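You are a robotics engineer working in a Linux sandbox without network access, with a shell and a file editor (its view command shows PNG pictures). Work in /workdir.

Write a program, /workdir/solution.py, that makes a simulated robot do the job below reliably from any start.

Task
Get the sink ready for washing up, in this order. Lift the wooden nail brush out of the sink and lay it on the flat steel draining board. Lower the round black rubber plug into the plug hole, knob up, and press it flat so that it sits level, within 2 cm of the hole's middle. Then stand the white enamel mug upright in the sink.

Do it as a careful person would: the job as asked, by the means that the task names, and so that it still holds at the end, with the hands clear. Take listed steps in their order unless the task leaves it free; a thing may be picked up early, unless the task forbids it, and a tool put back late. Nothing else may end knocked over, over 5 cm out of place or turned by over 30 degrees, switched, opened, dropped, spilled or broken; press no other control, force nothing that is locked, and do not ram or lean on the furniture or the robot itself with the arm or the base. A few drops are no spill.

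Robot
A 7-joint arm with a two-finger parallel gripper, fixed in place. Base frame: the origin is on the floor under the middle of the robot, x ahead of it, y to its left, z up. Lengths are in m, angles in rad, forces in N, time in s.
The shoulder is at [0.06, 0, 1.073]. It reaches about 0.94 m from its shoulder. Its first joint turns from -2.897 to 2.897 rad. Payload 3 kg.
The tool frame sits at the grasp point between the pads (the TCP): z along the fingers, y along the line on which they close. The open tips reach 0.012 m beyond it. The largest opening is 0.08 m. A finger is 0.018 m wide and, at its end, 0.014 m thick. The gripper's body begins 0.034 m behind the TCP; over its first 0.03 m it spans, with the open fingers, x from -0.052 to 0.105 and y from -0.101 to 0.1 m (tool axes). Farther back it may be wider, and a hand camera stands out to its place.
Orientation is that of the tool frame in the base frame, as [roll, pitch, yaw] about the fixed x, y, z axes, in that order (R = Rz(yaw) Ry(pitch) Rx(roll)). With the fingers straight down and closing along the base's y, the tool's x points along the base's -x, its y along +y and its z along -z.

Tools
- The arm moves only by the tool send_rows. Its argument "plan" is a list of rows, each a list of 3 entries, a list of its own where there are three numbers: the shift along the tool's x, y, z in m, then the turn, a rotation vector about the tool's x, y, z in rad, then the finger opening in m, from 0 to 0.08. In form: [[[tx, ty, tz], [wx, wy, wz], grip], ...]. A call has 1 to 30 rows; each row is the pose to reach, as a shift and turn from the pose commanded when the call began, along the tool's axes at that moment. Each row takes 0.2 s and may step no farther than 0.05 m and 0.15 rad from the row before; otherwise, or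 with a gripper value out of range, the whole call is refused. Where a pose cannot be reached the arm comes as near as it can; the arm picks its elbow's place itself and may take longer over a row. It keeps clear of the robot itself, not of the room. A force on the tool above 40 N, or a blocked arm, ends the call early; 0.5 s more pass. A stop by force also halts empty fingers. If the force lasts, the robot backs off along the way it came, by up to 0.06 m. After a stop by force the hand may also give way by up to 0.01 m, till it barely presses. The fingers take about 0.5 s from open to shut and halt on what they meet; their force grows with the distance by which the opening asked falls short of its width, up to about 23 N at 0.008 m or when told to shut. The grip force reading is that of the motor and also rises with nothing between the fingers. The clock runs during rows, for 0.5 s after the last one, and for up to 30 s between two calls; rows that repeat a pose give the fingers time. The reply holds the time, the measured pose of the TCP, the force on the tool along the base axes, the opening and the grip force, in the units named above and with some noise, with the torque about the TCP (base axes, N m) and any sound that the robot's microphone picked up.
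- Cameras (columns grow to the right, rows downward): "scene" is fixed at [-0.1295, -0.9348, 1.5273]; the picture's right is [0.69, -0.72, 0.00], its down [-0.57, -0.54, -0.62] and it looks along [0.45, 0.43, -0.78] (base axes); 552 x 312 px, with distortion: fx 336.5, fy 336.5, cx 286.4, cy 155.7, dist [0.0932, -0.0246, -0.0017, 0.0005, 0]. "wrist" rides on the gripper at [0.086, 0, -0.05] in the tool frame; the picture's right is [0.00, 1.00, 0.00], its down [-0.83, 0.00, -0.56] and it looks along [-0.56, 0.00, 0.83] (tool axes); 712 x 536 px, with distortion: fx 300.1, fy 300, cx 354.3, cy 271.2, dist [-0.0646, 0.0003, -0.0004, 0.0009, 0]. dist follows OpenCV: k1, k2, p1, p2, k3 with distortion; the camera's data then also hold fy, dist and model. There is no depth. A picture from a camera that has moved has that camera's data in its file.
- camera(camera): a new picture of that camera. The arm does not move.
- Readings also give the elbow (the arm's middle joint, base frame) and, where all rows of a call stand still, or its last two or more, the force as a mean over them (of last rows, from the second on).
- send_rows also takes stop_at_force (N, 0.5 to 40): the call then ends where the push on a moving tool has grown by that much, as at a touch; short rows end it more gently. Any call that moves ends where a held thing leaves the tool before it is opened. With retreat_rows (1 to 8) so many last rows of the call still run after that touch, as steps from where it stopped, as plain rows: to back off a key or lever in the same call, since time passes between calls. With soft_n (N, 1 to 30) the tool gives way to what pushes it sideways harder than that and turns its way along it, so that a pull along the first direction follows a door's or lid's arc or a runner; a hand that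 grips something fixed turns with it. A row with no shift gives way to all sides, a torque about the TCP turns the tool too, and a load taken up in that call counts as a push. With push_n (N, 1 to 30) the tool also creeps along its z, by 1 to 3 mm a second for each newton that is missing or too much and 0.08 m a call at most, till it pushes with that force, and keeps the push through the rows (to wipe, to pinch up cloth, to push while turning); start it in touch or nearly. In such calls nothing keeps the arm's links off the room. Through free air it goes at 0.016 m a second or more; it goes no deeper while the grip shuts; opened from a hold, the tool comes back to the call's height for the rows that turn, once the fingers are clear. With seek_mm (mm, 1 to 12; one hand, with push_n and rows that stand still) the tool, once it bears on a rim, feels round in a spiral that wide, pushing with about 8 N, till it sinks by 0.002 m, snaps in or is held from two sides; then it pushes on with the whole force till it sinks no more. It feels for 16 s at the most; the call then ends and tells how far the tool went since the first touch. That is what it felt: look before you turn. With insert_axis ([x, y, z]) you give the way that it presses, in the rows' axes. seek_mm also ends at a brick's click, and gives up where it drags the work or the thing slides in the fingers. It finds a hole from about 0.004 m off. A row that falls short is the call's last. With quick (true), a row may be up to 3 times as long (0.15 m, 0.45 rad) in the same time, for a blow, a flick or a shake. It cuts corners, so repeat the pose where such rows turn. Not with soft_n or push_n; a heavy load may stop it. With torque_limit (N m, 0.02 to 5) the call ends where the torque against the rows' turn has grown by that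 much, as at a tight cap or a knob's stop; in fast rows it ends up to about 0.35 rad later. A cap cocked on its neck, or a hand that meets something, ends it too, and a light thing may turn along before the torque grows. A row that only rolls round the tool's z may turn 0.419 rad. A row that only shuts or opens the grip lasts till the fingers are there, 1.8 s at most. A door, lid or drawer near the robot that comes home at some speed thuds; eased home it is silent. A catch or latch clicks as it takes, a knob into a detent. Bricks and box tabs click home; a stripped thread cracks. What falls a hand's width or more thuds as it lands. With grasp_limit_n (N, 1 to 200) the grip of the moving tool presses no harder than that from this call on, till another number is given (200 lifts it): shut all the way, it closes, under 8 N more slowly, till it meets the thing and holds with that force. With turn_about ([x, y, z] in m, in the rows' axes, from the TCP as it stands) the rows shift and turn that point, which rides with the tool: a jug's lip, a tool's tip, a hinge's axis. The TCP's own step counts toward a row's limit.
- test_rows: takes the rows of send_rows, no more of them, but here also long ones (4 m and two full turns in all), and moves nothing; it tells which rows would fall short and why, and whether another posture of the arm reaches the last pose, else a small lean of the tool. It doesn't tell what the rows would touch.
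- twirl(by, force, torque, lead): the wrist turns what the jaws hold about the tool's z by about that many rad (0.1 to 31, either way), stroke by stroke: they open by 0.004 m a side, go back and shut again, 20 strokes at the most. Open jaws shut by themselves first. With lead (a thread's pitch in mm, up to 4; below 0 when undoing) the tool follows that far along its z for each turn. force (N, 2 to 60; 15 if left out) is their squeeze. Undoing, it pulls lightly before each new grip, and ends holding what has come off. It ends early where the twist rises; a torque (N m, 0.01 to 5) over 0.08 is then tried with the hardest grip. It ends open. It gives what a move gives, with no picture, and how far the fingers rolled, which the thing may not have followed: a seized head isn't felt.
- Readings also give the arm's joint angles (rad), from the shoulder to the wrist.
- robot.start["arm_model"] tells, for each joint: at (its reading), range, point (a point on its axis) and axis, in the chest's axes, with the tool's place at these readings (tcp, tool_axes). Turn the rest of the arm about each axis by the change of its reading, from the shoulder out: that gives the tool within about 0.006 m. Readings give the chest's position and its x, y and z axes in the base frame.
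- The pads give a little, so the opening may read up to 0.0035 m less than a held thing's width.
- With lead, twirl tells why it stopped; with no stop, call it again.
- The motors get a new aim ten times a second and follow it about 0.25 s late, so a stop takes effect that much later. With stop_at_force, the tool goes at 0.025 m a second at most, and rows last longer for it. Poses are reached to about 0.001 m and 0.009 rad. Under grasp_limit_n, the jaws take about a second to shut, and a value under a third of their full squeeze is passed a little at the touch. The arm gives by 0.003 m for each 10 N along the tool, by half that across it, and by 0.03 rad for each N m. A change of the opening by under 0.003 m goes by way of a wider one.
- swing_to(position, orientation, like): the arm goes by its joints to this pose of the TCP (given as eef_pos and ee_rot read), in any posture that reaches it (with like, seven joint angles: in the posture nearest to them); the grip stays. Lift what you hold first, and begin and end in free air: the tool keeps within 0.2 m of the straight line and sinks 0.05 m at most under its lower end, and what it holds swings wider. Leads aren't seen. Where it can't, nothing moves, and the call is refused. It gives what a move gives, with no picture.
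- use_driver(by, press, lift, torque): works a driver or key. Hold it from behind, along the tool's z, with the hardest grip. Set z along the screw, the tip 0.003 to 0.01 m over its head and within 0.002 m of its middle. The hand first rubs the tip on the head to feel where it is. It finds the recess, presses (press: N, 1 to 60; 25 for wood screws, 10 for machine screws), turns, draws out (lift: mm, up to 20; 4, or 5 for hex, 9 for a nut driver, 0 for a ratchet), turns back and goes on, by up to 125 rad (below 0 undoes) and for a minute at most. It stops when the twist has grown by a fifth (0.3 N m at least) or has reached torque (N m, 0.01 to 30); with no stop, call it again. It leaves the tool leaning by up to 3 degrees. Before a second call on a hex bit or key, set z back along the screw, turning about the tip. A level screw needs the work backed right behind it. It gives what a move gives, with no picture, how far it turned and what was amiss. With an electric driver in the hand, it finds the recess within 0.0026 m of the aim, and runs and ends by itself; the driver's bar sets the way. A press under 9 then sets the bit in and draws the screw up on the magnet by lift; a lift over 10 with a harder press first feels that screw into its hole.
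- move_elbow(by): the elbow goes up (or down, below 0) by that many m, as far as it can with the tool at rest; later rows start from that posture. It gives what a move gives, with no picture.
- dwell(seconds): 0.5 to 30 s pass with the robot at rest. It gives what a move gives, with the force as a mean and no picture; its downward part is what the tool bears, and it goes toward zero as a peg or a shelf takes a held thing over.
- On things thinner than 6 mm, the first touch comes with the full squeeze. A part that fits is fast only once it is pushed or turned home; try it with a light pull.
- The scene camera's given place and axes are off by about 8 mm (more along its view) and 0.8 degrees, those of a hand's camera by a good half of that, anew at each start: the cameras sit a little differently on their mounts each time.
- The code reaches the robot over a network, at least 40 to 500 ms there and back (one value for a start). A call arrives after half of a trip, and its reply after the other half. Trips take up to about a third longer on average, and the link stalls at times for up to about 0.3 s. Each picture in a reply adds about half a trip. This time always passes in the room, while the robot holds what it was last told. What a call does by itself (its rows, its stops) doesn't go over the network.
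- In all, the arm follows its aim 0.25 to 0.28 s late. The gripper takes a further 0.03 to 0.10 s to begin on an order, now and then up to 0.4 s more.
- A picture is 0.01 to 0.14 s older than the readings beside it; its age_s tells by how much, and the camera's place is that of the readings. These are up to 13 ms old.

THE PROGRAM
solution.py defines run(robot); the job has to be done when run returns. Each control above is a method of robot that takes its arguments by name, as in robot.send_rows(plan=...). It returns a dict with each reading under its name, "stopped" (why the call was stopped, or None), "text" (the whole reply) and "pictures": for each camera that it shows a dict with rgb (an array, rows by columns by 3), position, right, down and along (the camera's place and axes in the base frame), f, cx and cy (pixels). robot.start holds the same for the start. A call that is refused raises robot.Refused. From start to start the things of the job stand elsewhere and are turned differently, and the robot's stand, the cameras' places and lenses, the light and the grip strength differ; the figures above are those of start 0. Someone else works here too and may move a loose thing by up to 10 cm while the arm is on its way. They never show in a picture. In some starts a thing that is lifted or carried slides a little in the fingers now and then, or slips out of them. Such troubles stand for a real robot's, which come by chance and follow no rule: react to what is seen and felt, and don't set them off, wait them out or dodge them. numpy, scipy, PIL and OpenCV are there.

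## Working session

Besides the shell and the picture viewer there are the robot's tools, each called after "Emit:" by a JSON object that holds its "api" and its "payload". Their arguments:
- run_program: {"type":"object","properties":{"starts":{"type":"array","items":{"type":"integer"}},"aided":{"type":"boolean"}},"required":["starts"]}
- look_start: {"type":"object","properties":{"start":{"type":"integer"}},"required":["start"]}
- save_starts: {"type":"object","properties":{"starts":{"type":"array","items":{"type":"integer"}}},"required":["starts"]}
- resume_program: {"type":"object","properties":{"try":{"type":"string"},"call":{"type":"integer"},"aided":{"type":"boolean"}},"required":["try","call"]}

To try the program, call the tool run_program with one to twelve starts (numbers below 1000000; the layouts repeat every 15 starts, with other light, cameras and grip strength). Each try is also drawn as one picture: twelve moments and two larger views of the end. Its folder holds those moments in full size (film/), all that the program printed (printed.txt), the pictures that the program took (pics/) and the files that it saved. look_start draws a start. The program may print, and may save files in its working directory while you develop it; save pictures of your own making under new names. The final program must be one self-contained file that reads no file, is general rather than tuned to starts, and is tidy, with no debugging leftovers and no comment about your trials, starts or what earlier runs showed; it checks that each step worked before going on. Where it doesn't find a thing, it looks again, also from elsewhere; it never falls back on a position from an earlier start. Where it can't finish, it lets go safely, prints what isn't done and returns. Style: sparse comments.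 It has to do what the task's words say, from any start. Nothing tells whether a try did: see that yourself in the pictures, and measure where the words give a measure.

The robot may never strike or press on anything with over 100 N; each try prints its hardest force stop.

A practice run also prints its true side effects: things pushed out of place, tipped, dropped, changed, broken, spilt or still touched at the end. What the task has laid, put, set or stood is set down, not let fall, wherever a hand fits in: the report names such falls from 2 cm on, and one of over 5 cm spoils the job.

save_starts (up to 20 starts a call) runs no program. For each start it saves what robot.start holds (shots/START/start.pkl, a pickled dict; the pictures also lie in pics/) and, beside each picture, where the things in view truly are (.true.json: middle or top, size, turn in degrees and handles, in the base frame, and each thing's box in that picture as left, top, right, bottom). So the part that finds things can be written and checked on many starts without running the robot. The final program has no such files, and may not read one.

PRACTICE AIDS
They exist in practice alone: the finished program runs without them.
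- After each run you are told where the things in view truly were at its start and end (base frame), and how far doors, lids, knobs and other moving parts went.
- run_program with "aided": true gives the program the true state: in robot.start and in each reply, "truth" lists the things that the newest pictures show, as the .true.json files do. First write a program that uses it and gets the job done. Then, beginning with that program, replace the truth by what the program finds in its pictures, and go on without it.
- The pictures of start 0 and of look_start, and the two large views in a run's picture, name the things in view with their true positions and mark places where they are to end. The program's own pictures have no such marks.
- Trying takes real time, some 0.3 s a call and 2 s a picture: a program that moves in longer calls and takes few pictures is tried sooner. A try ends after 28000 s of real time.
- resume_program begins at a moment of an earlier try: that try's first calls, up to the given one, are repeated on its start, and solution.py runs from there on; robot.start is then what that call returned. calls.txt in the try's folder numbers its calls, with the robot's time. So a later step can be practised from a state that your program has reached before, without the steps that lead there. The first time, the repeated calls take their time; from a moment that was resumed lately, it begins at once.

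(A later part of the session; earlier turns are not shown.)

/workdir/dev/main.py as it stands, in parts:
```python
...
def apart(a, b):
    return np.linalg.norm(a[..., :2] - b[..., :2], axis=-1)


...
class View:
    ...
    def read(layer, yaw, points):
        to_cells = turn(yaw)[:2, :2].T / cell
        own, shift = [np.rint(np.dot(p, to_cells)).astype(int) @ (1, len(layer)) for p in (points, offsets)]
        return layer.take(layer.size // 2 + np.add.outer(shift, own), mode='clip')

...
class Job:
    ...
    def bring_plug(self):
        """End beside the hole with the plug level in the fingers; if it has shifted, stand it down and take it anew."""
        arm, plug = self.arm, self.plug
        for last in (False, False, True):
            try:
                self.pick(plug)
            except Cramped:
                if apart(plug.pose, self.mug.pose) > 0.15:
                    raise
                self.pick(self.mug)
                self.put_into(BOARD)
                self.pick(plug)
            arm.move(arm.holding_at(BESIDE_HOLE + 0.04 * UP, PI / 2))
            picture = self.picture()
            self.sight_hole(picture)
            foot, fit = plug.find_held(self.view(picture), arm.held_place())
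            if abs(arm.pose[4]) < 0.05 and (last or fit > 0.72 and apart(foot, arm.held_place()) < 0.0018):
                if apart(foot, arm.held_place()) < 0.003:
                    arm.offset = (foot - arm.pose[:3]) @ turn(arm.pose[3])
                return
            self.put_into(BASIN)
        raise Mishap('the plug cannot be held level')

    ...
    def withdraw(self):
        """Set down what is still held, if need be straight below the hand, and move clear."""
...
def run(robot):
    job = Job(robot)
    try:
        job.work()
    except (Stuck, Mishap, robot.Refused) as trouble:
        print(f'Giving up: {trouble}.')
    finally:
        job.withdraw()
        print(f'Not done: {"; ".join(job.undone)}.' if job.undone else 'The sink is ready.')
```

Emit:
{"api": "run_program", "payload": {"starts": [77,78,79,80,81,82,83,84,85,86,87,88], "aided": true}}

```text
start 77: the program ran to its end; ended at 189 s after 85 calls; force stops 0; side effects: none; picture: runs/019_start77/film.png
truly, at the start (base frame, m): nail brush middle [0.379, 0.515, 0.657], turned -45.0 degrees; draining board top [0.693, 0.12, 0.794], turned -45.0 degrees; sink plug middle [0.665, 0.105, 0.808], turned 136.0 degrees; plug hole top [0.371, 0.506, 0.632], turned -45.0 degrees; enamel mug middle [0.821, 0.083, 0.834], turned 63.0 degrees; sink top [0.379, 0.515, 0.64], turned -45.0 degrees; sink drawer middle [0.666, 0.07, 0.68], slid to 0.0 (shut 0.0, open 0.33)
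truly, at the end (base frame, m): nail brush middle [0.658, 0.248, 0.811], turned -135.0 degrees; draining board top [0.693, 0.12, 0.794], turned -45.0 degrees; sink plug middle [0.37, 0.506, 0.646], turned 139.0 degrees; plug hole top [0.371, 0.506, 0.632], turned -45.0 degrees; enamel mug middle [0.479, 0.39, 0.68], turned 47.0 degrees; sink top [0.379, 0.515, 0.64], turned -45.0 degrees; sink drawer middle [0.666, 0.07, 0.68], slid to 0.0 (shut 0.0, open 0.33); hand gel pump middle [0.914, 0.308, 1.019], slid to -0.0 (shut 0.0, open 0.012); dish soap cap middle [0.873, 0.359, 0.964], turned -57.0 degrees; foam soap pump middle [0.977, 0.261, 0.947], slid to -0.0 (shut 0.0, open 0.014); hand gel bottle middle [0.918, 0.311, 0.896], turned -45.0 degrees; dish soap bottle middle [0.873, 0.359, 0.876], turned -57.0 degrees
truly, parts that move: sink drawer slides from 0 (shut) to 330 (open) mm: 0 at the start, 0 to 0 on the way, 0 at the end; tap spout turns from 0 (shut) to 40 (open) degrees: 0 at the start, 0 to 0 on the way, 0 at the end; tap lever turns from 0 (shut) to 80 (open) degrees: -0 at the start, -0 to -0 on the way, -0 at the end; hand gel pump slides from 0 (shut) to 12 (open) mm: -0 at the start, -0 to -0 on the way, -0 at the end; foam soap pump slides from 0 (shut) to 14 (open) mm: -0 at the start, -0 to -0 on the way, -0 at the end
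The sink is ready.

start 78: the program ran to its end; ended at 236 s after 102 calls; force stops 0; side effects: none; picture: runs/019_start78/film.png
truly, at the start (base frame, m): nail brush middle [0.414, 0.55, 0.657], turned -45.0 degrees; draining board top [0.728, 0.156, 0.794], turned -45.0 degrees; sink plug middle [0.595, 0.151, 0.808], turned 135.0 degrees; plug hole top [0.406, 0.542, 0.632], turned -45.0 degrees; enamel mug middle [0.7, 0.218, 0.834], turned -108.0 degrees; sink top [0.414, 0.55, 0.64], turned -45.0 degrees; tap spout middle [0.567, 0.567, 0.961], turned to 0.0 degrees (shut 0.0, open 40.0)
truly, at the end (base frame, m): nail brush middle [0.777, 0.054, 0.811], turned -134.0 degrees; draining board top [0.728, 0.156, 0.794], turned -45.0 degrees; sink plug middle [0.405, 0.542, 0.646], turned 135.0 degrees; plug hole top [0.406, 0.542, 0.632], turned -45.0 degrees; enamel mug middle [0.494, 0.406, 0.68], turned -135.0 degrees; sink top [0.414, 0.55, 0.64], turned -45.0 degrees; hand gel pump middle [0.949, 0.343, 1.019], slid to -0.0 (shut 0.0, open 0.012); dish soap cap middle [0.908, 0.395, 0.964], turned -57.0 degrees; foam soap pump middle [1.012, 0.296, 0.947], slid to -0.0 (shut 0.0, open 0.014); hand gel bottle middle [0.954, 0.346, 0.896], turned -45.0 degrees; dish soap bottle middle [0.908, 0.395, 0.876], turned -57.0 degrees
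truly, parts that move: tap spout turns from 0 (shut) to 40 (open) degrees: 0 at the start, 0 to 0 on the way, 0 at the end; tap lever turns from 0 (shut) to 80 (open) degrees: -0 at the start, -0 to -0 on the way, -0 at the end; hand gel pump slides from 0 (shut) to 12 (open) mm: -0 at the start, -0 to -0 on the way, -0 at the end; foam soap pump slides from 0 (shut) to 14 (open) mm: -0 at the start, -0 to -0 on the way, -0 at the end
Trying again: the brush slipped out of the fingers.
The sink is ready.

start 79: the program ran to its end; ended at 187 s after 84 calls; force stops 0; side effects: none; picture: runs/019_start79/film.png
truly, at the start (base frame, m): nail brush middle [0.237, 0.656, 0.657], turned -45.0 degrees; draining board top [0.551, 0.262, 0.794], turned -45.0 degrees; sink plug middle [0.452, 0.248, 0.808], turned -45.0 degrees; plug hole top [0.229, 0.648, 0.632], turned -45.0 degrees; enamel mug middle [0.729, 0.297, 0.834], turned -136.0 degrees; sink top [0.237, 0.656, 0.64], turned -45.0 degrees; hand gel pump middle [0.773, 0.449, 1.019], slid to -0.0 (shut 0.0, open 0.012); tap spout middle [0.39, 0.674, 0.961], turned to 0.0 degrees (shut 0.0, open 40.0); dish soap cap middle [0.731, 0.501, 0.964], turned -57.0 degrees
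truly, at the end (base frame, m): nail brush middle [0.52, 0.391, 0.811], turned -135.0 degrees; draining board top [0.551, 0.262, 0.794], turned -45.0 degrees; sink plug middle [0.229, 0.648, 0.646], turned -45.0 degrees; plug hole top [0.229, 0.648, 0.632], turned -45.0 degrees; enamel mug middle [0.32, 0.512, 0.68], turned -139.0 degrees; sink top [0.237, 0.656, 0.64], turned -45.0 degrees; hand gel pump middle [0.773, 0.449, 1.019], slid to -0.0 (shut 0.0, open 0.012); dish soap cap middle [0.731, 0.501, 0.964], turned -57.0 degrees; foam soap pump middle [0.835, 0.402, 0.947], slid to -0.0 (shut 0.0, open 0.014); hand gel bottle middle [0.777, 0.453, 0.896], turned -45.0 degrees; dish soap bottle middle [0.731, 0.501, 0.876], turned -57.0 degrees
truly, parts that move: hand gel pump slides from 0 (shut) to 12 (open) mm: -0 at the start, -0 to -0 on the way, -0 at the end; tap spout turns from 0 (shut) to 40 (open) degrees: 0 at the start, 0 to 0 on the way, 0 at the end; tap lever turns from 0 (shut) to 80 (open) degrees: -0 at the start, -0 to -0 on the way, -0 at the end; foam soap pump slides from 0 (shut) to 14 (open) mm: -0 at the start, -0 to -0 on the way, -0 at the end
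The sink is ready.

start 80: the program ran to its end; ended at 187 s after 81 calls; force stops 0; side effects: none; picture: runs/019_start80/film.png
truly, at the start (base frame, m): nail brush middle [0.732, 0.096, 0.657], turned -90.0 degrees; draining board top [0.675, -0.405, 0.794], turned -90.0 degrees; sink plug middle [0.595, -0.345, 0.808], turned -90.0 degrees; plug hole top [0.72, 0.096, 0.632], turned -90.0 degrees; enamel mug middle [0.709, -0.452, 0.834], turned -86.0 degrees; sink top [0.732, 0.096, 0.64], turned -90.0 degrees
truly, at the end (base frame, m): nail brush middle [0.541, -0.491, 0.811], turned -90.0 degrees; draining board top [0.675, -0.405, 0.794], turned -90.0 degrees; sink plug middle [0.72, 0.097, 0.646], turned -90.0 degrees; plug hole top [0.72, 0.096, 0.632], turned -90.0 degrees; enamel mug middle [0.655, -0.057, 0.68], turned -42.0 degrees; sink top [0.732, 0.096, 0.64], turned -90.0 degrees; sink drawer middle [0.62, -0.421, 0.68], slid to 0.0 (shut 0.0, open 0.33); hand gel pump middle [0.964, -0.429, 1.019], slid to -0.0 (shut 0.0, open 0.012); dish soap cap middle [0.971, -0.363, 0.964], turned -102.0 degrees; foam soap pump middle [0.975, -0.506, 0.947], slid to -0.0 (shut 0.0, open 0.014); hand gel bottle middle [0.969, -0.43, 0.896], turned -90.0 degrees; dish soap bottle middle [0.971, -0.363, 0.876], turned -102.0 degrees
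truly, parts that move: tap spout turns from 0 (shut) to 40 (open) degrees: 0 at the start, 0 to 0 on the way, 0 at the end; tap lever turns from 0 (shut) to 80 (open) degrees: -0 at the start, -0 to -0 on the way, -0 at the end; sink drawer slides from 0 (shut) to 330 (open) mm: 0 at the start, 0 to 0 on the way, 0 at the end; hand gel pump slides from 0 (shut) to 12 (open) mm: -0 at the start, -0 to -0 on the way, -0 at the end; foam soap pump slides from 0 (shut) to 14 (open) mm: -0 at the start, -0 to -0 on the way, -0 at the end
The sink is ready.

start 81: the program ran to its end; ended at 207 s after 102 calls; force stops 0; side effects: none; picture: runs/019_start81/film.png
truly, at the start (base frame, m): nail brush middle [0.379, 0.585, 0.657], turned -45.0 degrees; draining board top [0.693, 0.191, 0.794], turned -45.0 degrees; sink plug middle [0.594, 0.177, 0.808], turned -45.0 degrees; plug hole top [0.371, 0.577, 0.632], turned -45.0 degrees; enamel mug middle [0.693, 0.229, 0.834], turned 39.0 degrees; sink top [0.379, 0.585, 0.64], turned -45.0 degrees
truly, at the end (base frame, m): nail brush middle [0.716, 0.065, 0.811], turned -135.0 degrees; draining board top [0.693, 0.191, 0.794], turned -45.0 degrees; sink plug middle [0.37, 0.577, 0.646], turned -39.0 degrees; plug hole top [0.371, 0.577, 0.632], turned -45.0 degrees; enamel mug middle [0.439, 0.448, 0.68], turned 51.0 degrees; sink top [0.379, 0.585, 0.64], turned -45.0 degrees; hand gel pump middle [0.914, 0.378, 1.019], slid to -0.0 (shut 0.0, open 0.012); dish soap cap middle [0.873, 0.43, 0.964], turned -57.0 degrees; foam soap pump middle [0.977, 0.331, 0.947], slid to -0.0 (shut 0.0, open 0.014); hand gel bottle middle [0.918, 0.381, 0.896], turned -45.0 degrees; dish soap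 bottle middle [0.873, 0.43, 0.876], turned -57.0 degrees
truly, parts that move: tap spout turns from 0 (shut) to 40 (open) degrees: 0 at the start, 0 to 0 on the way, 0 at the end; tap lever turns from 0 (shut) to 80 (open) degrees: -0 at the start, -0 to -0 on the way, -0 at the end; hand gel pump slides from 0 (shut) to 12 (open) mm: -0 at the start, -0 to -0 on the way, -0 at the end; foam soap pump slides from 0 (shut) to 14 (open) mm: -0 at the start, -0 to -0 on the way, -0 at the end; sink drawer slides from 0 (shut) to 330 (open) mm: 0 at the start, 0 to 0 on the way, 0 at the end; centre sink door turns from 0 (shut) to 100 (open) degrees: 0 at the start, 0 to 0 on the way, 0 at the end
Trying again: the fingers missed the plug.
The sink is ready.

start 82: the program ran to its end; ended at 173 s after 80 calls; force stops 0; side effects: none; picture: runs/019_start82/film.png
truly, at the start (base frame, m): nail brush middle [0.682, 0.196, 0.657], turned -90.0 degrees; draining board top [0.625, -0.305, 0.794], turned -90.0 degrees; sink plug middle [0.545, -0.245, 0.808], turned -90.0 degrees; plug hole top [0.67, 0.196, 0.632], turned -90.0 degrees; enamel mug middle [0.676, -0.286, 0.834], turned 1.0 degrees; sink top [0.682, 0.196, 0.64], turned -90.0 degrees; tap spout middle [0.802, 0.1, 0.961], turned to 0.0 degrees (shut 0.0, open 40.0)
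truly, at the end (base frame, m): nail brush middle [0.568, -0.41, 0.811], turned -180.0 degrees; draining board top [0.625, -0.305, 0.794], turned -90.0 degrees; sink plug middle [0.67, 0.196, 0.646], turned -90.0 degrees; plug hole top [0.67, 0.196, 0.632], turned -90.0 degrees; enamel mug middle [0.685, 0.029, 0.68], turned -17.0 degrees; sink top [0.682, 0.196, 0.64], turned -90.0 degrees; sink drawer middle [0.57, -0.321, 0.68], slid to 0.0 (shut 0.0, open 0.33); hand gel pump middle [0.914, -0.329, 1.019], slid to -0.0 (shut 0.0, open 0.012); dish soap cap middle [0.921, -0.263, 0.964], turned -102.0 degrees; foam soap pump middle [0.925, -0.406, 0.947], slid to -0.0 (shut 0.0, open 0.014); hand gel bottle middle [0.919, -0.33, 0.896], turned -90.0 degrees; dish soap bottle middle [0.921, -0.263, 0.876], turned -102.0 degrees
truly, parts that move: tap spout turns from 0 (shut) to 40 (open) degrees: 0 at the start, 0 to 0 on the way, 0 at the end; tap lever turns from 0 (shut) to 80 (open) degrees: -0 at the start, -0 to -0 on the way, -0 at the end; sink drawer slides from 0 (shut) to 330 (open) mm: 0 at the start, 0 to 0 on the way, 0 at the end; hand gel pump slides from 0 (shut) to 12 (open) mm: -0 at the start, -0 to -0 on the way, -0 at the end; foam soap pump slides from 0 (shut) to 14 (open) mm: -0 at the start, -0 to -0 on the way, -0 at the end
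The sink is ready.

start 83: the program ran to its end; ended at 165 s after 78 calls; force stops 0; side effects: none; picture: runs/019_start83/film.png
truly, at the start (base frame, m): nail brush middle [0.682, 0.196, 0.657], turned -90.0 degrees; draining board top [0.625, -0.305, 0.794], turned -90.0 degrees; sink plug middle [0.545, -0.245, 0.808], turned -90.0 degrees; plug hole top [0.67, 0.196, 0.632], turned -90.0 degrees; enamel mug middle [0.495, -0.398, 0.834], turned 114.0 degrees; sink top [0.682, 0.196, 0.64], turned -90.0 degrees; tap spout middle [0.802, 0.1, 0.961], turned to 0.0 degrees (shut 0.0, open 40.0); tap lever middle [0.878, -0.011, 0.928], turned to -0.0 degrees (shut 0.0, open 80.0)
truly, at the end (base frame, m): nail brush middle [0.691, -0.21, 0.811], turned -179.0 degrees; draining board top [0.625, -0.305, 0.794], turned -90.0 degrees; sink plug middle [0.67, 0.196, 0.646], turned -90.0 degrees; plug hole top [0.67, 0.196, 0.632], turned -90.0 degrees; enamel mug middle [0.587, 0.068, 0.68], turned 113.0 degrees; sink top [0.682, 0.196, 0.64], turned -90.0 degrees; sink drawer middle [0.57, -0.321, 0.68], slid to 0.0 (shut 0.0, open 0.33); hand gel pump middle [0.914, -0.329, 1.019], slid to -0.0 (shut 0.0, open 0.012); dish soap cap middle [0.921, -0.263, 0.964], turned -102.0 degrees; foam soap pump middle [0.925, -0.407, 0.947], slid to -0.0 (shut 0.0, open 0.014); hand gel bottle middle [0.919, -0.33, 0.896], turned -90.0 degrees; dish soap bottle middle [0.921, -0.263, 0.876], turned -102.0 degrees
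truly, parts that move: tap spout turns from 0 (shut) to 40 (open) degrees: 0 at the start, 0 to 0 on the way, 0 at the end; tap lever turns from 0 (shut) to 80 (open) degrees: -0 at the start, -0 to -0 on the way, -0 at the end; sink drawer slides from 0 (shut) to 330 (open) mm: 0 at the start, 0 to 0 on the way, 0 at the end; hand gel pump slides from 0 (shut) to 12 (open) mm: -0 at the start, -0 to -0 on the way, -0 at the end; foam soap pump slides from 0 (shut) to 14 (open) mm: -0 at the start, -0 to -0 on the way, -0 at the end; centre sink door turns from 0 (shut) to 100 (open) degrees: 0 at the start, 0 to 0 on the way, 0 at the end; stickered sink door turns from 0 (shut) to 88 (open) degrees: 0 at the start, 0 to 0 on the way, 0 at the end
The sink is ready.

start 84: the program ran to its end; ended at 175 s after 78 calls; force stops 0; side effects: none; picture: runs/019_start84/film.png
truly, at the start (base frame, m): nail brush middle [0.379, 0.656, 0.657], turned -45.0 degrees; draining board top [0.693, 0.262, 0.794], turned -45.0 degrees; sink plug middle [0.594, 0.247, 0.808], turned -45.0 degrees; plug hole top [0.371, 0.648, 0.632], turned -45.0 degrees; enamel mug middle [0.713, 0.437, 0.834], turned 144.0 degrees; sink top [0.379, 0.656, 0.64], turned -45.0 degrees; tap spout middle [0.532, 0.673, 0.961], turned to 0.0 degrees (shut 0.0, open 40.0); tap lever middle [0.664, 0.649, 0.928], turned to -0.0 degrees (shut 0.0, open 80.0); sink drawer middle [0.666, 0.211, 0.68], slid to 0.0 (shut 0.0, open 0.33); yellow sponge middle [0.775, 0.561, 0.817]
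truly, at the end (base frame, m): nail brush middle [0.725, 0.229, 0.811], turned -90.0 degrees; draining board top [0.693, 0.262, 0.794], turned -45.0 degrees; sink plug middle [0.37, 0.647, 0.646], turned -45.0 degrees; plug hole top [0.371, 0.648, 0.632], turned -45.0 degrees; enamel mug middle [0.458, 0.552, 0.68], turned 84.0 degrees; sink top [0.379, 0.656, 0.64], turned -45.0 degrees; sink drawer middle [0.666, 0.211, 0.68], slid to 0.0 (shut 0.0, open 0.33); hand gel pump middle [0.914, 0.449, 1.019], slid to -0.0 (shut 0.0, open 0.012); dish soap cap middle [0.873, 0.501, 0.964], turned -57.0 degrees; foam soap pump middle [0.977, 0.402, 0.947], slid to -0.0 (shut 0.0, open 0.014); hand gel bottle middle [0.918, 0.452, 0.896], turned -45.0 degrees; dish soap bottle middle [0.873, 0.501, 0.876], turned -57.0 degrees
truly, parts that move: tap spout turns from 0 (shut) to 40 (open) degrees: 0 at the start, 0 to 0 on the way, 0 at the end; tap lever turns from 0 (shut) to 80 (open) degrees: -0 at the start, -0 to -0 on the way, -0 at the end; sink drawer slides from 0 (shut) to 330 (open) mm: 0 at the start, 0 to 0 on the way, 0 at the end; hand gel pump slides from 0 (shut) to 12 (open) mm: -0 at the start, -0 to -0 on the way, -0 at the end; foam soap pump slides from 0 (shut) to 14 (open) mm: -0 at the start, -0 to -0 on the way, -0 at the end; stickered sink door turns from 0 (shut) to 88 (open) degrees: 0 at the start, 0 to 0 on the way, 0 at the end; centre sink door turns from 0 (shut) to 100 (open) degrees: 0 at the start, 0 to 0 on the way, 0 at the end
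The sink is ready.

start 85: the program ran to its end; ended at 172 s after 83 calls; force stops 0; side effects: none; picture: runs/019_start85/film.png
truly, at the start (base frame, m): nail brush middle [0.732, 0.146, 0.657], turned -90.0 degrees; draining board top [0.675, -0.355, 0.794], turned -90.0 degrees; sink plug middle [0.643, -0.263, 0.808], turned -90.0 degrees; plug hole top [0.72, 0.146, 0.632], turned -90.0 degrees; enamel mug middle [0.613, -0.465, 0.834], turned 103.0 degrees; sink top [0.732, 0.146, 0.64], turned -90.0 degrees; tap spout middle [0.852, 0.05, 0.961], turned to 0.0 degrees (shut 0.0, open 40.0)
truly, at the end (base frame, m): nail brush middle [0.74, -0.339, 0.811], turned -135.0 degrees; draining board top [0.675, -0.355, 0.794], turned -90.0 degrees; sink plug middle [0.72, 0.145, 0.646], turned -90.0 degrees; plug hole top [0.72, 0.146, 0.632], turned -90.0 degrees; enamel mug middle [0.671, 0.012, 0.68], turned 135.0 degrees; sink top [0.732, 0.146, 0.64], turned -90.0 degrees; sink drawer middle [0.62, -0.371, 0.68], slid to 0.0 (shut 0.0, open 0.33); hand gel pump middle [0.964, -0.379, 1.019], slid to -0.0 (shut 0.0, open 0.012); dish soap cap middle [0.971, -0.313, 0.964], turned -102.0 degrees; foam soap pump middle [0.975, -0.456, 0.947], slid to -0.0 (shut 0.0, open 0.014); hand gel bottle middle [0.969, -0.38, 0.896], turned -90.0 degrees; dish soap bottle middle [0.971, -0.313, 0.876], turned -102.0 degrees
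truly, parts that move: tap spout turns from 0 (shut) to 40 (open) degrees: 0 at the start, 0 to 0 on the way, 0 at the end; tap lever turns from 0 (shut) to 80 (open) degrees: -0 at the start, -0 to -0 on the way, -0 at the end; sink drawer slides from 0 (shut) to 330 (open) mm: 0 at the start, 0 to 0 on the way, 0 at the end; hand gel pump slides from 0 (shut) to 12 (open) mm: -0 at the start, -0 to -0 on the way, -0 at the end; foam soap pump slides from 0 (shut) to 14 (open) mm: -0 at the start, -0 to -0 on the way, -0 at the end
The sink is ready.

start 86: the program ran to its end; ended at 172 s after 83 calls; force stops 0; side effects: none; picture: runs/019_start86/film.png
truly, at the start (base frame, m): nail brush middle [0.55, -0.344, 0.657], turned -135.0 degrees; draining board top [0.156, -0.658, 0.794], turned -135.0 degrees; sink plug middle [0.112, -0.673, 0.808], turned 134.0 degrees; plug hole top [0.542, -0.335, 0.632], turned -135.0 degrees; enamel mug middle [0.255, -0.611, 0.834], turned 26.0 degrees; sink top [0.55, -0.344, 0.64], turned -135.0 degrees; tap spout middle [0.567, -0.497, 0.961], turned to 0.0 degrees (shut 0.0, open 40.0); tap lever middle [0.543, -0.628, 0.928], turned to -0.0 degrees (shut 0.0, open 80.0); dish soap cap middle [0.395, -0.837, 0.964], turned -147.0 degrees; yellow sponge middle [0.454, -0.74, 0.817]
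truly, at the end (base frame, m): nail brush middle [0.111, -0.511, 0.811], turned -135.0 degrees; draining board top [0.156, -0.658, 0.794], turned -135.0 degrees; sink plug middle [0.541, -0.335, 0.646], turned 119.0 degrees; plug hole top [0.542, -0.335, 0.632], turned -135.0 degrees; enamel mug middle [0.405, -0.382, 0.68], turned 72.0 degrees; sink top [0.55, -0.344, 0.64], turned -135.0 degrees; sink drawer middle [0.105, -0.63, 0.68], slid to 0.0 (shut 0.0, open 0.33); hand gel pump middle [0.343, -0.879, 1.019], slid to -0.0 (shut 0.0, open 0.012); dish soap cap middle [0.395, -0.837, 0.964], turned -147.0 degrees; foam soap pump middle [0.296, -0.942, 0.947], slid to -0.0 (shut 0.0, open 0.014); hand gel bottle middle [0.346, -0.883, 0.896], turned -135.0 degrees; dish soap bottle middle [0.395, -0.837, 0.876], turned -147.0 degrees
truly, parts that move: tap spout turns from 0 (shut) to 40 (open) degrees: 0 at the start, 0 to 0 on the way, 0 at the end; tap lever turns from 0 (shut) to 80 (open) degrees: -0 at the start, -0 to -0 on the way, -0 at the end; sink drawer slides from 0 (shut) to 330 (open) mm: 0 at the start, 0 to 0 on the way, 0 at the end; hand gel pump slides from 0 (shut) to 12 (open) mm: -0 at the start, -0 to -0 on the way, -0 at the end; foam soap pump slides from 0 (shut) to 14 (open) mm: -0 at the start, -0 to -0 on the way, -0 at the end
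The sink is ready.

start 87: the program ran to its end; ended at 176 s after 81 calls; force stops 0; side effects: none; picture: runs/019_start87/film.png
truly, at the start (base frame, m): nail brush middle [0.55, -0.414, 0.657], turned -135.0 degrees; draining board top [0.156, -0.728, 0.794], turned -135.0 degrees; sink plug middle [0.142, -0.629, 0.808], turned -135.0 degrees; plug hole top [0.542, -0.406, 0.632], turned -135.0 degrees; enamel mug middle [0.173, -0.764, 0.834], turned 87.0 degrees; sink top [0.55, -0.414, 0.64], turned -135.0 degrees; tap spout middle [0.567, -0.567, 0.961], turned to 0.0 degrees (shut 0.0, open 40.0)
truly, at the end (base frame, m): nail brush middle [0.013, -0.736, 0.811], turned 135.0 degrees; draining board top [0.156, -0.728, 0.794], turned -135.0 degrees; sink plug middle [0.541, -0.405, 0.646], turned -135.0 degrees; plug hole top [0.542, -0.406, 0.632], turned -135.0 degrees; enamel mug middle [0.415, -0.492, 0.68], turned 84.0 degrees; sink top [0.55, -0.414, 0.64], turned -135.0 degrees; sink drawer middle [0.105, -0.701, 0.68], slid to 0.0 (shut 0.0, open 0.33); hand gel pump middle [0.343, -0.949, 1.019], slid to -0.0 (shut 0.0, open 0.012); dish soap cap middle [0.395, -0.908, 0.964], turned -147.0 degrees; foam soap pump middle [0.296, -1.012, 0.947], slid to -0.0 (shut 0.0, open 0.014); hand gel bottle middle [0.346, -0.953, 0.896], turned -135.0 degrees; dish soap bottle middle [0.395, -0.908, 0.876], turned -147.0 degrees
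truly, parts that move: tap spout turns from 0 (shut) to 40 (open) degrees: 0 at the start, 0 to 0 on the way, 0 at the end; tap lever turns from 0 (shut) to 80 (open) degrees: -0 at the start, -0 to -0 on the way, -0 at the end; sink drawer slides from 0 (shut) to 330 (open) mm: 0 at the start, 0 to 0 on the way, 0 at the end; hand gel pump slides from 0 (shut) to 12 (open) mm: -0 at the start, -0 to -0 on the way, -0 at the end; foam soap pump slides from 0 (shut) to 14 (open) mm: -0 at the start, -0 to -0 on the way, -0 at the end; stickered sink door turns from 0 (shut) to 88 (open) degrees: 0 at the start, 0 to 0 on the way, 0 at the end; centre sink door turns from 0 (shut) to 100 (open) degrees: 0 at the start, 0 to 0 on the way, 0 at the end
The sink is ready.

start 88: the program ran to its end; ended at 172 s after 83 calls; force stops 0; side effects: none; picture: runs/019_start88/film.png
truly, at the start (base frame, m): nail brush middle [0.379, 0.586, 0.657], turned -45.0 degrees; draining board top [0.693, 0.191, 0.794], turned -45.0 degrees; sink plug middle [0.594, 0.177, 0.808], turned -45.0 degrees; plug hole top [0.37, 0.577, 0.632], turned -45.0 degrees; enamel mug middle [0.83, 0.209, 0.834], turned 86.0 degrees; sink top [0.379, 0.586, 0.64], turned -45.0 degrees
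truly, at the end (base frame, m): nail brush middle [0.658, 0.32, 0.811], turned -135.0 degrees; draining board top [0.693, 0.191, 0.794], turned -45.0 degrees; sink plug middle [0.371, 0.577, 0.646], turned -46.0 degrees; plug hole top [0.37, 0.577, 0.632], turned -45.0 degrees; enamel mug middle [0.486, 0.479, 0.68], turned 83.0 degrees; sink top [0.379, 0.586, 0.64], turned -45.0 degrees; hand gel pump middle [0.914, 0.379, 1.019], slid to -0.0 (shut 0.0, open 0.012); dish soap cap middle [0.872, 0.43, 0.964], turned -57.0 degrees; foam soap pump middle [0.977, 0.332, 0.947], slid to -0.0 (shut 0.0, open 0.014); hand gel bottle middle [0.918, 0.382, 0.896], turned -45.0 degrees; dish soap bottle middle [0.872, 0.43, 0.876], turned -57.0 degrees
truly, parts that move: tap spout turns from 0 (shut) to 40 (open) degrees: 0 at the start, 0 to 0 on the way, 0 at the end; tap lever turns from 0 (shut) to 80 (open) degrees: -0 at the start, -0 to -0 on the way, -0 at the end; hand gel pump slides from 0 (shut) to 12 (open) mm: -0 at the start, -0 to -0 on the way, -0 at the end; foam soap pump slides from 0 (shut) to 14 (open) mm: -0 at the start, -0 to -0 on the way, -0 at the end
The sink is ready.
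```

```bash
cd /workdir && awk '$1>60 && $1<135' runs/019_start81/trace.txt | grep -v "None\|route" | cut -c1-170; echo; grep -h "held\|touch_down" runs/019_start*/trace.txt | awk '{$1=""; print}' | paste -sd' ' | fold -w 200
```

```text
  64.7 glide [0.0004, -0.12, 0.8574, 180.2, 9.9, -0.2] err [-0.1, -0.2, 1.0, 0.0, 0.0, 0.0]  [0.4, -0.4, -1.3] 0.0356
  70.1 glide [0.606, -0.1317, 0.98, 90.0, 9.8, 0.0] err [0.4, -0.7, -2.6, 0.4, 5.0, 0.4]  [0.2, -0.8, -0.8] 0.0356
  71.9 glide [0.606, -0.1317, 0.8574, 90.0, 9.8, 0.0] err [-0.4, -0.5, -0.5, -0.6, -2.0, -0.6]  [-0.5, -0.7, -0.4] 0.0356
  71.9 pic 7
  71.9 find plug [0.4456, -0.1399, 0.794, 0.0] 0.28 terr [ 5.3 -2.6] tilt 0 cpu 0.4
  71.9 find mug [0.5538, -0.1154, 0.794, 0.0] 0.07 terr [ 81.7 -68.9] tilt 0 cpu 0.2
  77.8 glide [0.606, -0.1317, 0.8094, 90.0, 9.8, 0.0] err [0.0, 1.1, 8.0, -0.6, -2.0, -0.6] TOUCH [0.1, 0.0, -0.3] 0.0356
  77.8 touch_down above 0.0
  79.0 grip 0.074 0.0738 0.1
  80.6 glide [0.606, -0.1306, 0.8624, 90.0, 9.7, -0.0] err [0.1, -0.2, -0.6, -0.0, 0.0, 2.2]  [0.2, -0.5, 0.0] 0.0738
  81.8 grip 0.08 0.0797 0.0
  81.8 pic 8
  81.8 find brush [0.6063, -0.1292, 0.794, 89.6] 0.86 terr [0.4 1.3] tilt 0 cpu 0.6
  83.6 grip 0.08 0.0797 0.1
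  83.6 choose [0.4404, -0.1377, 0.8145, 90.0, -18.9, -0.0] cpu 0.0
  85.7 glide [0.4404, -0.1377, 0.8859, 90.0, -18.9, 0.0] err [-0.9, -0.3, 0.5, -5.6, 4.0, -1.6]  [0.4, 0.0, 0.1] 0.0797
  85.7 pic 9
  85.7 find plug [0.4409, -0.1375, 0.794, 0.0] 0.96 terr [ 0.5 -0.2] tilt 0 cpu 0.2
  85.7 find brush [0.5631, -0.1574, 0.794, 89.7] 0.37 terr [-42.7 -26.9] tilt 0 cpu 0.4
  85.7 find mug [0.4281, -0.1564, 0.794, 0.0] 0.08 terr [ -44.  -109.9] tilt 0 cpu 0.1
  85.7 choose [0.4409, -0.1375, 0.8145, 90.0, -18.9, -0.0] cpu 0.0
  88.1 grip 0.032 0.0322 0.0
  89.1 glide [0.4409, -0.1375, 0.8595, 90.0, -18.9, 0.0] err [0.2, 0.1, 0.8, 2.4, -7.0, 5.6]  [0.6, -0.2, -0.2] 0.0322
  90.1 glide [0.4409, -0.1375, 0.8395, 90.0, -18.9, 0.0] err [-0.2, 0.1, -0.4, 5.4, 3.0, -3.6]  [-0.3, -1.0, -0.4] 0.0322
  91.1 glide [0.4409, -0.1375, 0.8395, 90.0, -18.9, 0.0] err [-0.1, 0.1, -0.4, -3.6, 4.0, -3.6]  [-0.3, -0.6, -1.0] 0.0322
  92.1 glide [0.4409, -0.1375, 0.8395, 90.0, -18.9, 0.0] err [0.5, 0.3, -0.1, 0.4, -5.0, 5.6]  [0.2, 1.1, 0.5] 0.0322
  93.1 glide [0.4409, -0.1375, 0.8395, 90.0, -18.9, 0.0] err [-0.3, -0.2, 0.0, 3.4, 3.0, -3.6]  [0.4, 1.3, 0.1] 0.0322
  98.5 glide [0.4409, -0.1375, 0.8065, 90.0, -18.9, -0.0] err [0.7, -0.3, 2.2, -3.6, -2.0, 1.6] TOUCH [-0.9, 0.7, -0.2] 0.0323
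  98.5 touch_down above -5.8
  99.5 glide [0.4416, -0.1378, 0.8102, 89.8, -19.0, 0.1] err [-0.1, -0.2, -0.5, -0.0, -1.0, 0.0]  [-0.2, -1.2, 0.6] 0.0323
 100.5 glide [0.4416, -0.1378, 0.8102, 89.8, -19.0, 0.1] err [0.1, 0.1, 0.7, 0.0, -1.0, 0.0]  [0.9, -0.7, 0.1] 0.0323
 101.6 glide [0.4416, -0.1378, 0.8102, 89.8, -19.0, 0.1] err [-0.1, -0.1, -0.5, 0.0, 1.0, 0.0]  [-0.2, 0.4, 0.2] 0.0323
 102.6 glide [0.4416, -0.1378, 0.8102, 89.8, -19.0, 0.1] err [0.2, 1.1, 0.8, 0.0, -1.0, 0.0]  [0.4, 1.0, 0.1] 0.0323
 103.8 grip 0.0 0.0 17.5
 105.0 grip 0.025 0.0251 0.1
 106.8 glide [0.4418, -0.1367, 0.861, 89.8, -19.1, 0.1] err [0.3, 0.3, -1.2, 0.0, 0.0, 0.0]  [-0.2, 0.1, 0.6] 0.0251
 106.8 recovered
 108.2 grip 0.08 0.0798 0.0
 108.2 choose [0.4409, -0.1375, 0.8145, 90.0, -18.9, -0.0] cpu 0.0
 109.2 glide [0.4409, -0.1375, 0.8859, 90.0, -18.9, 0.0] err [0.8, 0.7, -0.5, -3.6, 4.0, -0.6]  [0.0, -1.2, 0.0] 0.0798
 109.2 pic 10
 109.2 find plug [0.3479, -0.1674, 0.794, 0.0] 0.12 terr [-39.3  37. ] tilt 0 cpu 0.5
 111.0 grip 0.08 0.0798 0.0
 113.2 glide [0.5, -0.15, 1.05, 90.0, 0.0, 0.0] err [-1.0, -2.1, 0.2, -1.6, -6.0, 1.6]  [-0.1, -1.0, -0.2] 0.0798
 113.2 pic 11
 113.2 find plug [0.3886, -0.2044, 0.794, 0.0] 0.71 terr [1.4 0. ] tilt 0 cpu 1.1
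 113.2 find plug [0.0104, -0.0044, 0.64, 0.0] 0.38 terr [-376.8  200. ] tilt 0 cpu 0.6
 113.2 find plug [0.0059, -0.002, 0.636, 0.0] 0.38 terr [-381.3  202.4] tilt 0 cpu 0.2
 113.2 find plug [0.3886, -0.2044, 0.794, 0.0] 0.71 terr [1.4 0. ] tilt 0 cpu 0.9
 113.2 choose [0.3886, -0.2044, 0.8145, 90.0, 0.0, 0.0] cpu 0.0
 118.9 glide [0.3886, -0.2044, 0.8595, 90.0, 0.0, 0.0] err [-0.8, -0.1, 1.1, -1.6, 3.0, 1.6]  [-0.1, -0.3, -1.0] 0.0798
 118.9 pic 12
 118.9 find plug [0.387, -0.2051, 0.794, 0.0] 0.98 terr [-0.2 -0.7] tilt 0 cpu 0.4
 118.9 find brush [0.5125, -0.2225, 0.794, 109.6] 0.25 terr [-93.3 -92. ] tilt 0 cpu 0.7
 118.9 find mug [0.4438, -0.193, 0.794, 0.0] 0.02 terr [ -28.3 -146.5] tilt 0 cpu 0.2
 118.9 choose [0.387, -0.2051, 0.8145, 90.0, 0.0, 0.0] cpu 0.1
 121.9 grip 0.032 0.032 0.1
 122.9 glide [0.387, -0.2051, 0.8395, 90.0, 0.0, 0.0] err [-0.4, -1.0, -0.9, 1.4, -2.0, -3.6]  [0.1, -0.6, 0.0] 0.032
 123.9 glide [0.387, -0.2051, 0.8395, 90.0, 0.0, 0.0] err [1.0, -0.5, 0.1, 1.4, -2.0, -3.6]  [-0.5, -0.6, -0.1] 0.032
 124.9 glide [0.387, -0.2051, 0.8395, 90.0, 0.0, 0.0] err [0.3, 0.1, 0.0, 1.4, 4.0, 3.6]  [0.4, 0.1, -0.7] 0.032
 125.9 glide [0.387, -0.2051, 0.8395, 90.0, 0.0, 0.0] err [0.2, 0.0, 0.0, 1.4, 4.0, 3.6]  [0.3, 0.1, -0.1] 0.032
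 130.5 glide [0.387, -0.2051, 0.8065, 90.0, 0.0, 0.0] err [0.1, 0.6, 8.0, 1.4, -2.0, -3.6] TOUCH [0.5, -0.3, -0.6] 0.032
 130.5 touch_down above 0.0
 131.6 glide [0.3871, -0.2045, 0.816, 90.1, -0.1, -0.2] err [1.1, -0.2, -0.4, 0.0, 0.0, 0.0]  [0.5, -0.1, 0.0] 0.032
 132.6 glide [0.3871, -0.2045, 0.816, 90.1, -0.1, -0.2] err [0.1, -0.1, 0.7, 0.0, 0.0, 0.0]  [-0.4, 0.8, 0.7] 0.032
 133.6 glide [0.3871, -0.2045, 0.816, 90.1, -0.1, -0.2] err [-0.8, -0.1, -0.4, 0.0, 0.0, 0.0]  [-0.3, -0.4, 0.2] 0.032
 134.6 glide [0.3871, -0.2045, 0.816, 90.1, -0.1, -0.2] err [0.1, 0.2, -0.5, 0.0, 0.0, 0.0]  [-0.5, 0.1, -0.3] 0.032

 touch_down above -0.2  touch_down above 0.2  held [-0.3 -0.2 0. ] 1.00 terr [-0.4 0.2 -0.1] tilt 0  touch_down above 0.1  touch_down above 0.2  touch_down above 0.5  touch_down above 2.4  touch_down 
above 2.5  touch_down above 0.3  held [-0.1 0.7 0. ] 0.93 terr [ 0. 0.6 -0.7] tilt 0  touch_down above -0.3  touch_down above 0.1  touch_down above 0.5  touch_down above 0.1  touch_down above 0.3  hel
d [0.1 0.3 0. ] 0.91 terr [-0.1 0.2 0.2] tilt 0  touch_down above 0.4  touch_down above 0.1  touch_down above -0.2  touch_down above 0.3  touch_down above 0.0  held [0.4 0.6 0. ] 0.90 terr [-0.2 0.3 0
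.2] tilt 0  touch_down above 0.0  touch_down above 0.0  touch_down above -0.5  touch_down above 0.0  touch_down above -5.8  touch_down above 0.0  held [0.1 0.7 0. ] 1.02 terr [-0.3 0. 0.2] tilt 0  tou
ch_down above 0.2  touch_down above 0.0  touch_down above 0.2  touch_down above -0.0  touch_down above 0.2  held [0.1 0.3 0. ] 1.03 terr [-0.1 1. -0.4] tilt 0  touch_down above -0.3  touch_down above 
0.1  touch_down above 0.6  touch_down above -0.1  touch_down above 0.1  held [-0.2 0.6 0. ] 1.00 terr [ 0.3 1.1 -0.3] tilt 0  touch_down above 0.3  touch_down above 0.0  touch_down above 0.0  touch_do
wn above -0.1  touch_down above 0.1  held [-0.1 0.8 0. ] 1.01 terr [-0.1 1. -0.2] tilt 0  touch_down above 0.0  touch_down above 0.0  touch_down above -0.4  touch_down above -0.0  touch_down above 0.2
  held [0.1 1.5 0. ] 0.91 terr [0.3 0.8 0.4] tilt 0  touch_down above 0.1  touch_down above 0.1  touch_down above -0.1  touch_down above 0.2  touch_down above 0.4  held [-0.3 -0.4 0. ] 0.98 terr [-0.7
 -0.3 0. ] tilt 0  touch_down above 0.1  touch_down above 0.3  touch_down above 0.7  touch_down above 0.2  touch_down above 0.0  held [-0.2 0.1 0. ] 0.97 terr [-0.8 0.2 0.3] tilt 0  touch_down above 0
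.3  touch_down above 0.0  touch_down above 0.5  touch_down above 0.3  touch_down above 0.2  held [-0.4 1.7 0. ] 1.00 terr [-0.2 0.4 -0.2] tilt 2  touch_down above 2.7  touch_down above 0.1  touch_down
 above 1.1
```

```bash
cd /workdir && python - <<'E'
s=open('dev/main.py').read()
a="""    except (Stuck, Mishap, robot.Refused) as trouble:
        print(f'Giving up: {trouble}.')
    finally:
        job.withdraw()
        print(f'Not done: {"; ".join(job.undone)}.' if job.undone else 'The sink is ready.')
"""
b="""    except Exception as trouble:
        print(f'Giving up: {trouble}.')
    job.withdraw()
    print(f'Not done: {"; ".join(job.undone)}.' if job.undone else 'The sink is ready.')
"""
assert a in s
s=s.replace(a,b)
a="""                if apart(plug.pose, self.mug.pose) > 0.15:"""
b="""                if self.mug.pose is None or apart(plug.pose, self.mug.pose) > 0.15:"""
assert a in s
s=s.replace(a,b)
open('dev/main.py','w').write(s)
E
cp dev/main.py solution.py && python -c "import solution" && grep -n "#" solution.py && grep -n "open(\|pickle\|truth" solution.py; sed -n '/def rake_brush/,/def brush_is_laid/p' solution.py; tail -12 solution.py; md5sum solution.py
```

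```text
31:# Upright solids: u, v, yaw, half length, half width, corner radius, foot, top.
33:    (0.095, 0.124, 1.067, 0.095, 0.012, 0.012, 0.924, 0.978),   # spout
34:    (0.133, 0.290, 0.0, 0.058, 0.046, 0.0, 0.79, 0.965),        # tap block
35:    (0.175, 0.215, 0.0, 0.075, 0.040, 0.02, 0.88, 0.99),        # tap and lever
36:    (0.313, 0.218, 0.0, 0.112, 0.064, 0.01, 0.79, 0.86),        # sponge tray
37:    (0.545, 0.240, 0.0, 0.125, 0.040, 0.04, 0.79, 1.04),        # bottles
38:    (-0.21, 0.360, 0.0, 0.200, 0.200, 0.0, 0.985, 2.0),         # window
39:    (0.000, 0.360, 1.067, 0.190, 0.035, 0.0, 0.985, 2.0),       # its open sash
40:    (0.150, 0.500, 0.0, 0.900, 0.205, 0.0, 0.0, 2.0),           # wall
41:    (-0.60, 0.050, 0.0, 0.235, 0.300, 0.0, 0.0, 1.0),           # dish rack
44:# Hue, its spread and least saturation.
66:# ---------------------------------------------------------------- geometry
163:# ---------------------------------------------------------------- pictures
267:# ---------------------------------------------------------------- finding the sink
371:# ---------------------------------------------------------------- finding the things
426:    # Its wooden block with the bristles down, up or sideways: foot, top, half width, and the height to grip at.
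599:# ---------------------------------------------------------------- moving
796:# ---------------------------------------------------------------- the job
    def rake_brush(self):
        """Feel a way behind it with the finger tips and draw it away from the basin's wall."""
        arm, brush = self.arm, self.brush

        def hooks():
            poses, costs = brush.hooks()
            free = arm.clearance(poses - np.r_[0.08 * brush.behind() + 0.02 * UP, 0, 0, 0], 0.0, brush) > 0.005
            return poses[free], costs[free]

        hook = self.approach(brush, hooks, 0.0)
        behind = np.r_[brush.behind(), 0, 0, 0]
        arm.glide(hook, 0.004, guard=4)
        for way, length in ((behind, 0.018), (-RISE, 0.02)):
            if arm.glide(arm.pose + length * way, 0.0015, guard=3):
                arm.settle(arm.pose - 0.002 * way)
        arm.glide(arm.pose - 0.1 * behind, 0.004, guard=8)
        brush.pose = None
        arm.lift(brush.hover)

    def lay_brush(self):
        for _ in range(4):
            with suppress(Cramped):
                self.pick(self.brush)
                break
            if self.brush.area is BASIN:
                self.rake_brush()
        else:
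            raise Mishap('there is no room to take the brush')
        self.put_into(BOARD)
        if not self.brush_is_laid():
            raise Mishap('the brush did not stay on the draining board')

    def brush_is_laid(self):
            if arm.origin.any():
                arm.move(LOOKOUTS[BOARD][0])


def run(robot):
    job = Job(robot)
    try:
        job.work()
    except Exception as trouble:
        print(f'Giving up: {trouble}.')
    job.withdraw()
    print(f'Not done: {"; ".join(job.undone)}.' if job.undone else 'The sink is ready.')
869111c91473eef771d35e79dd37d72f  solution.py
```

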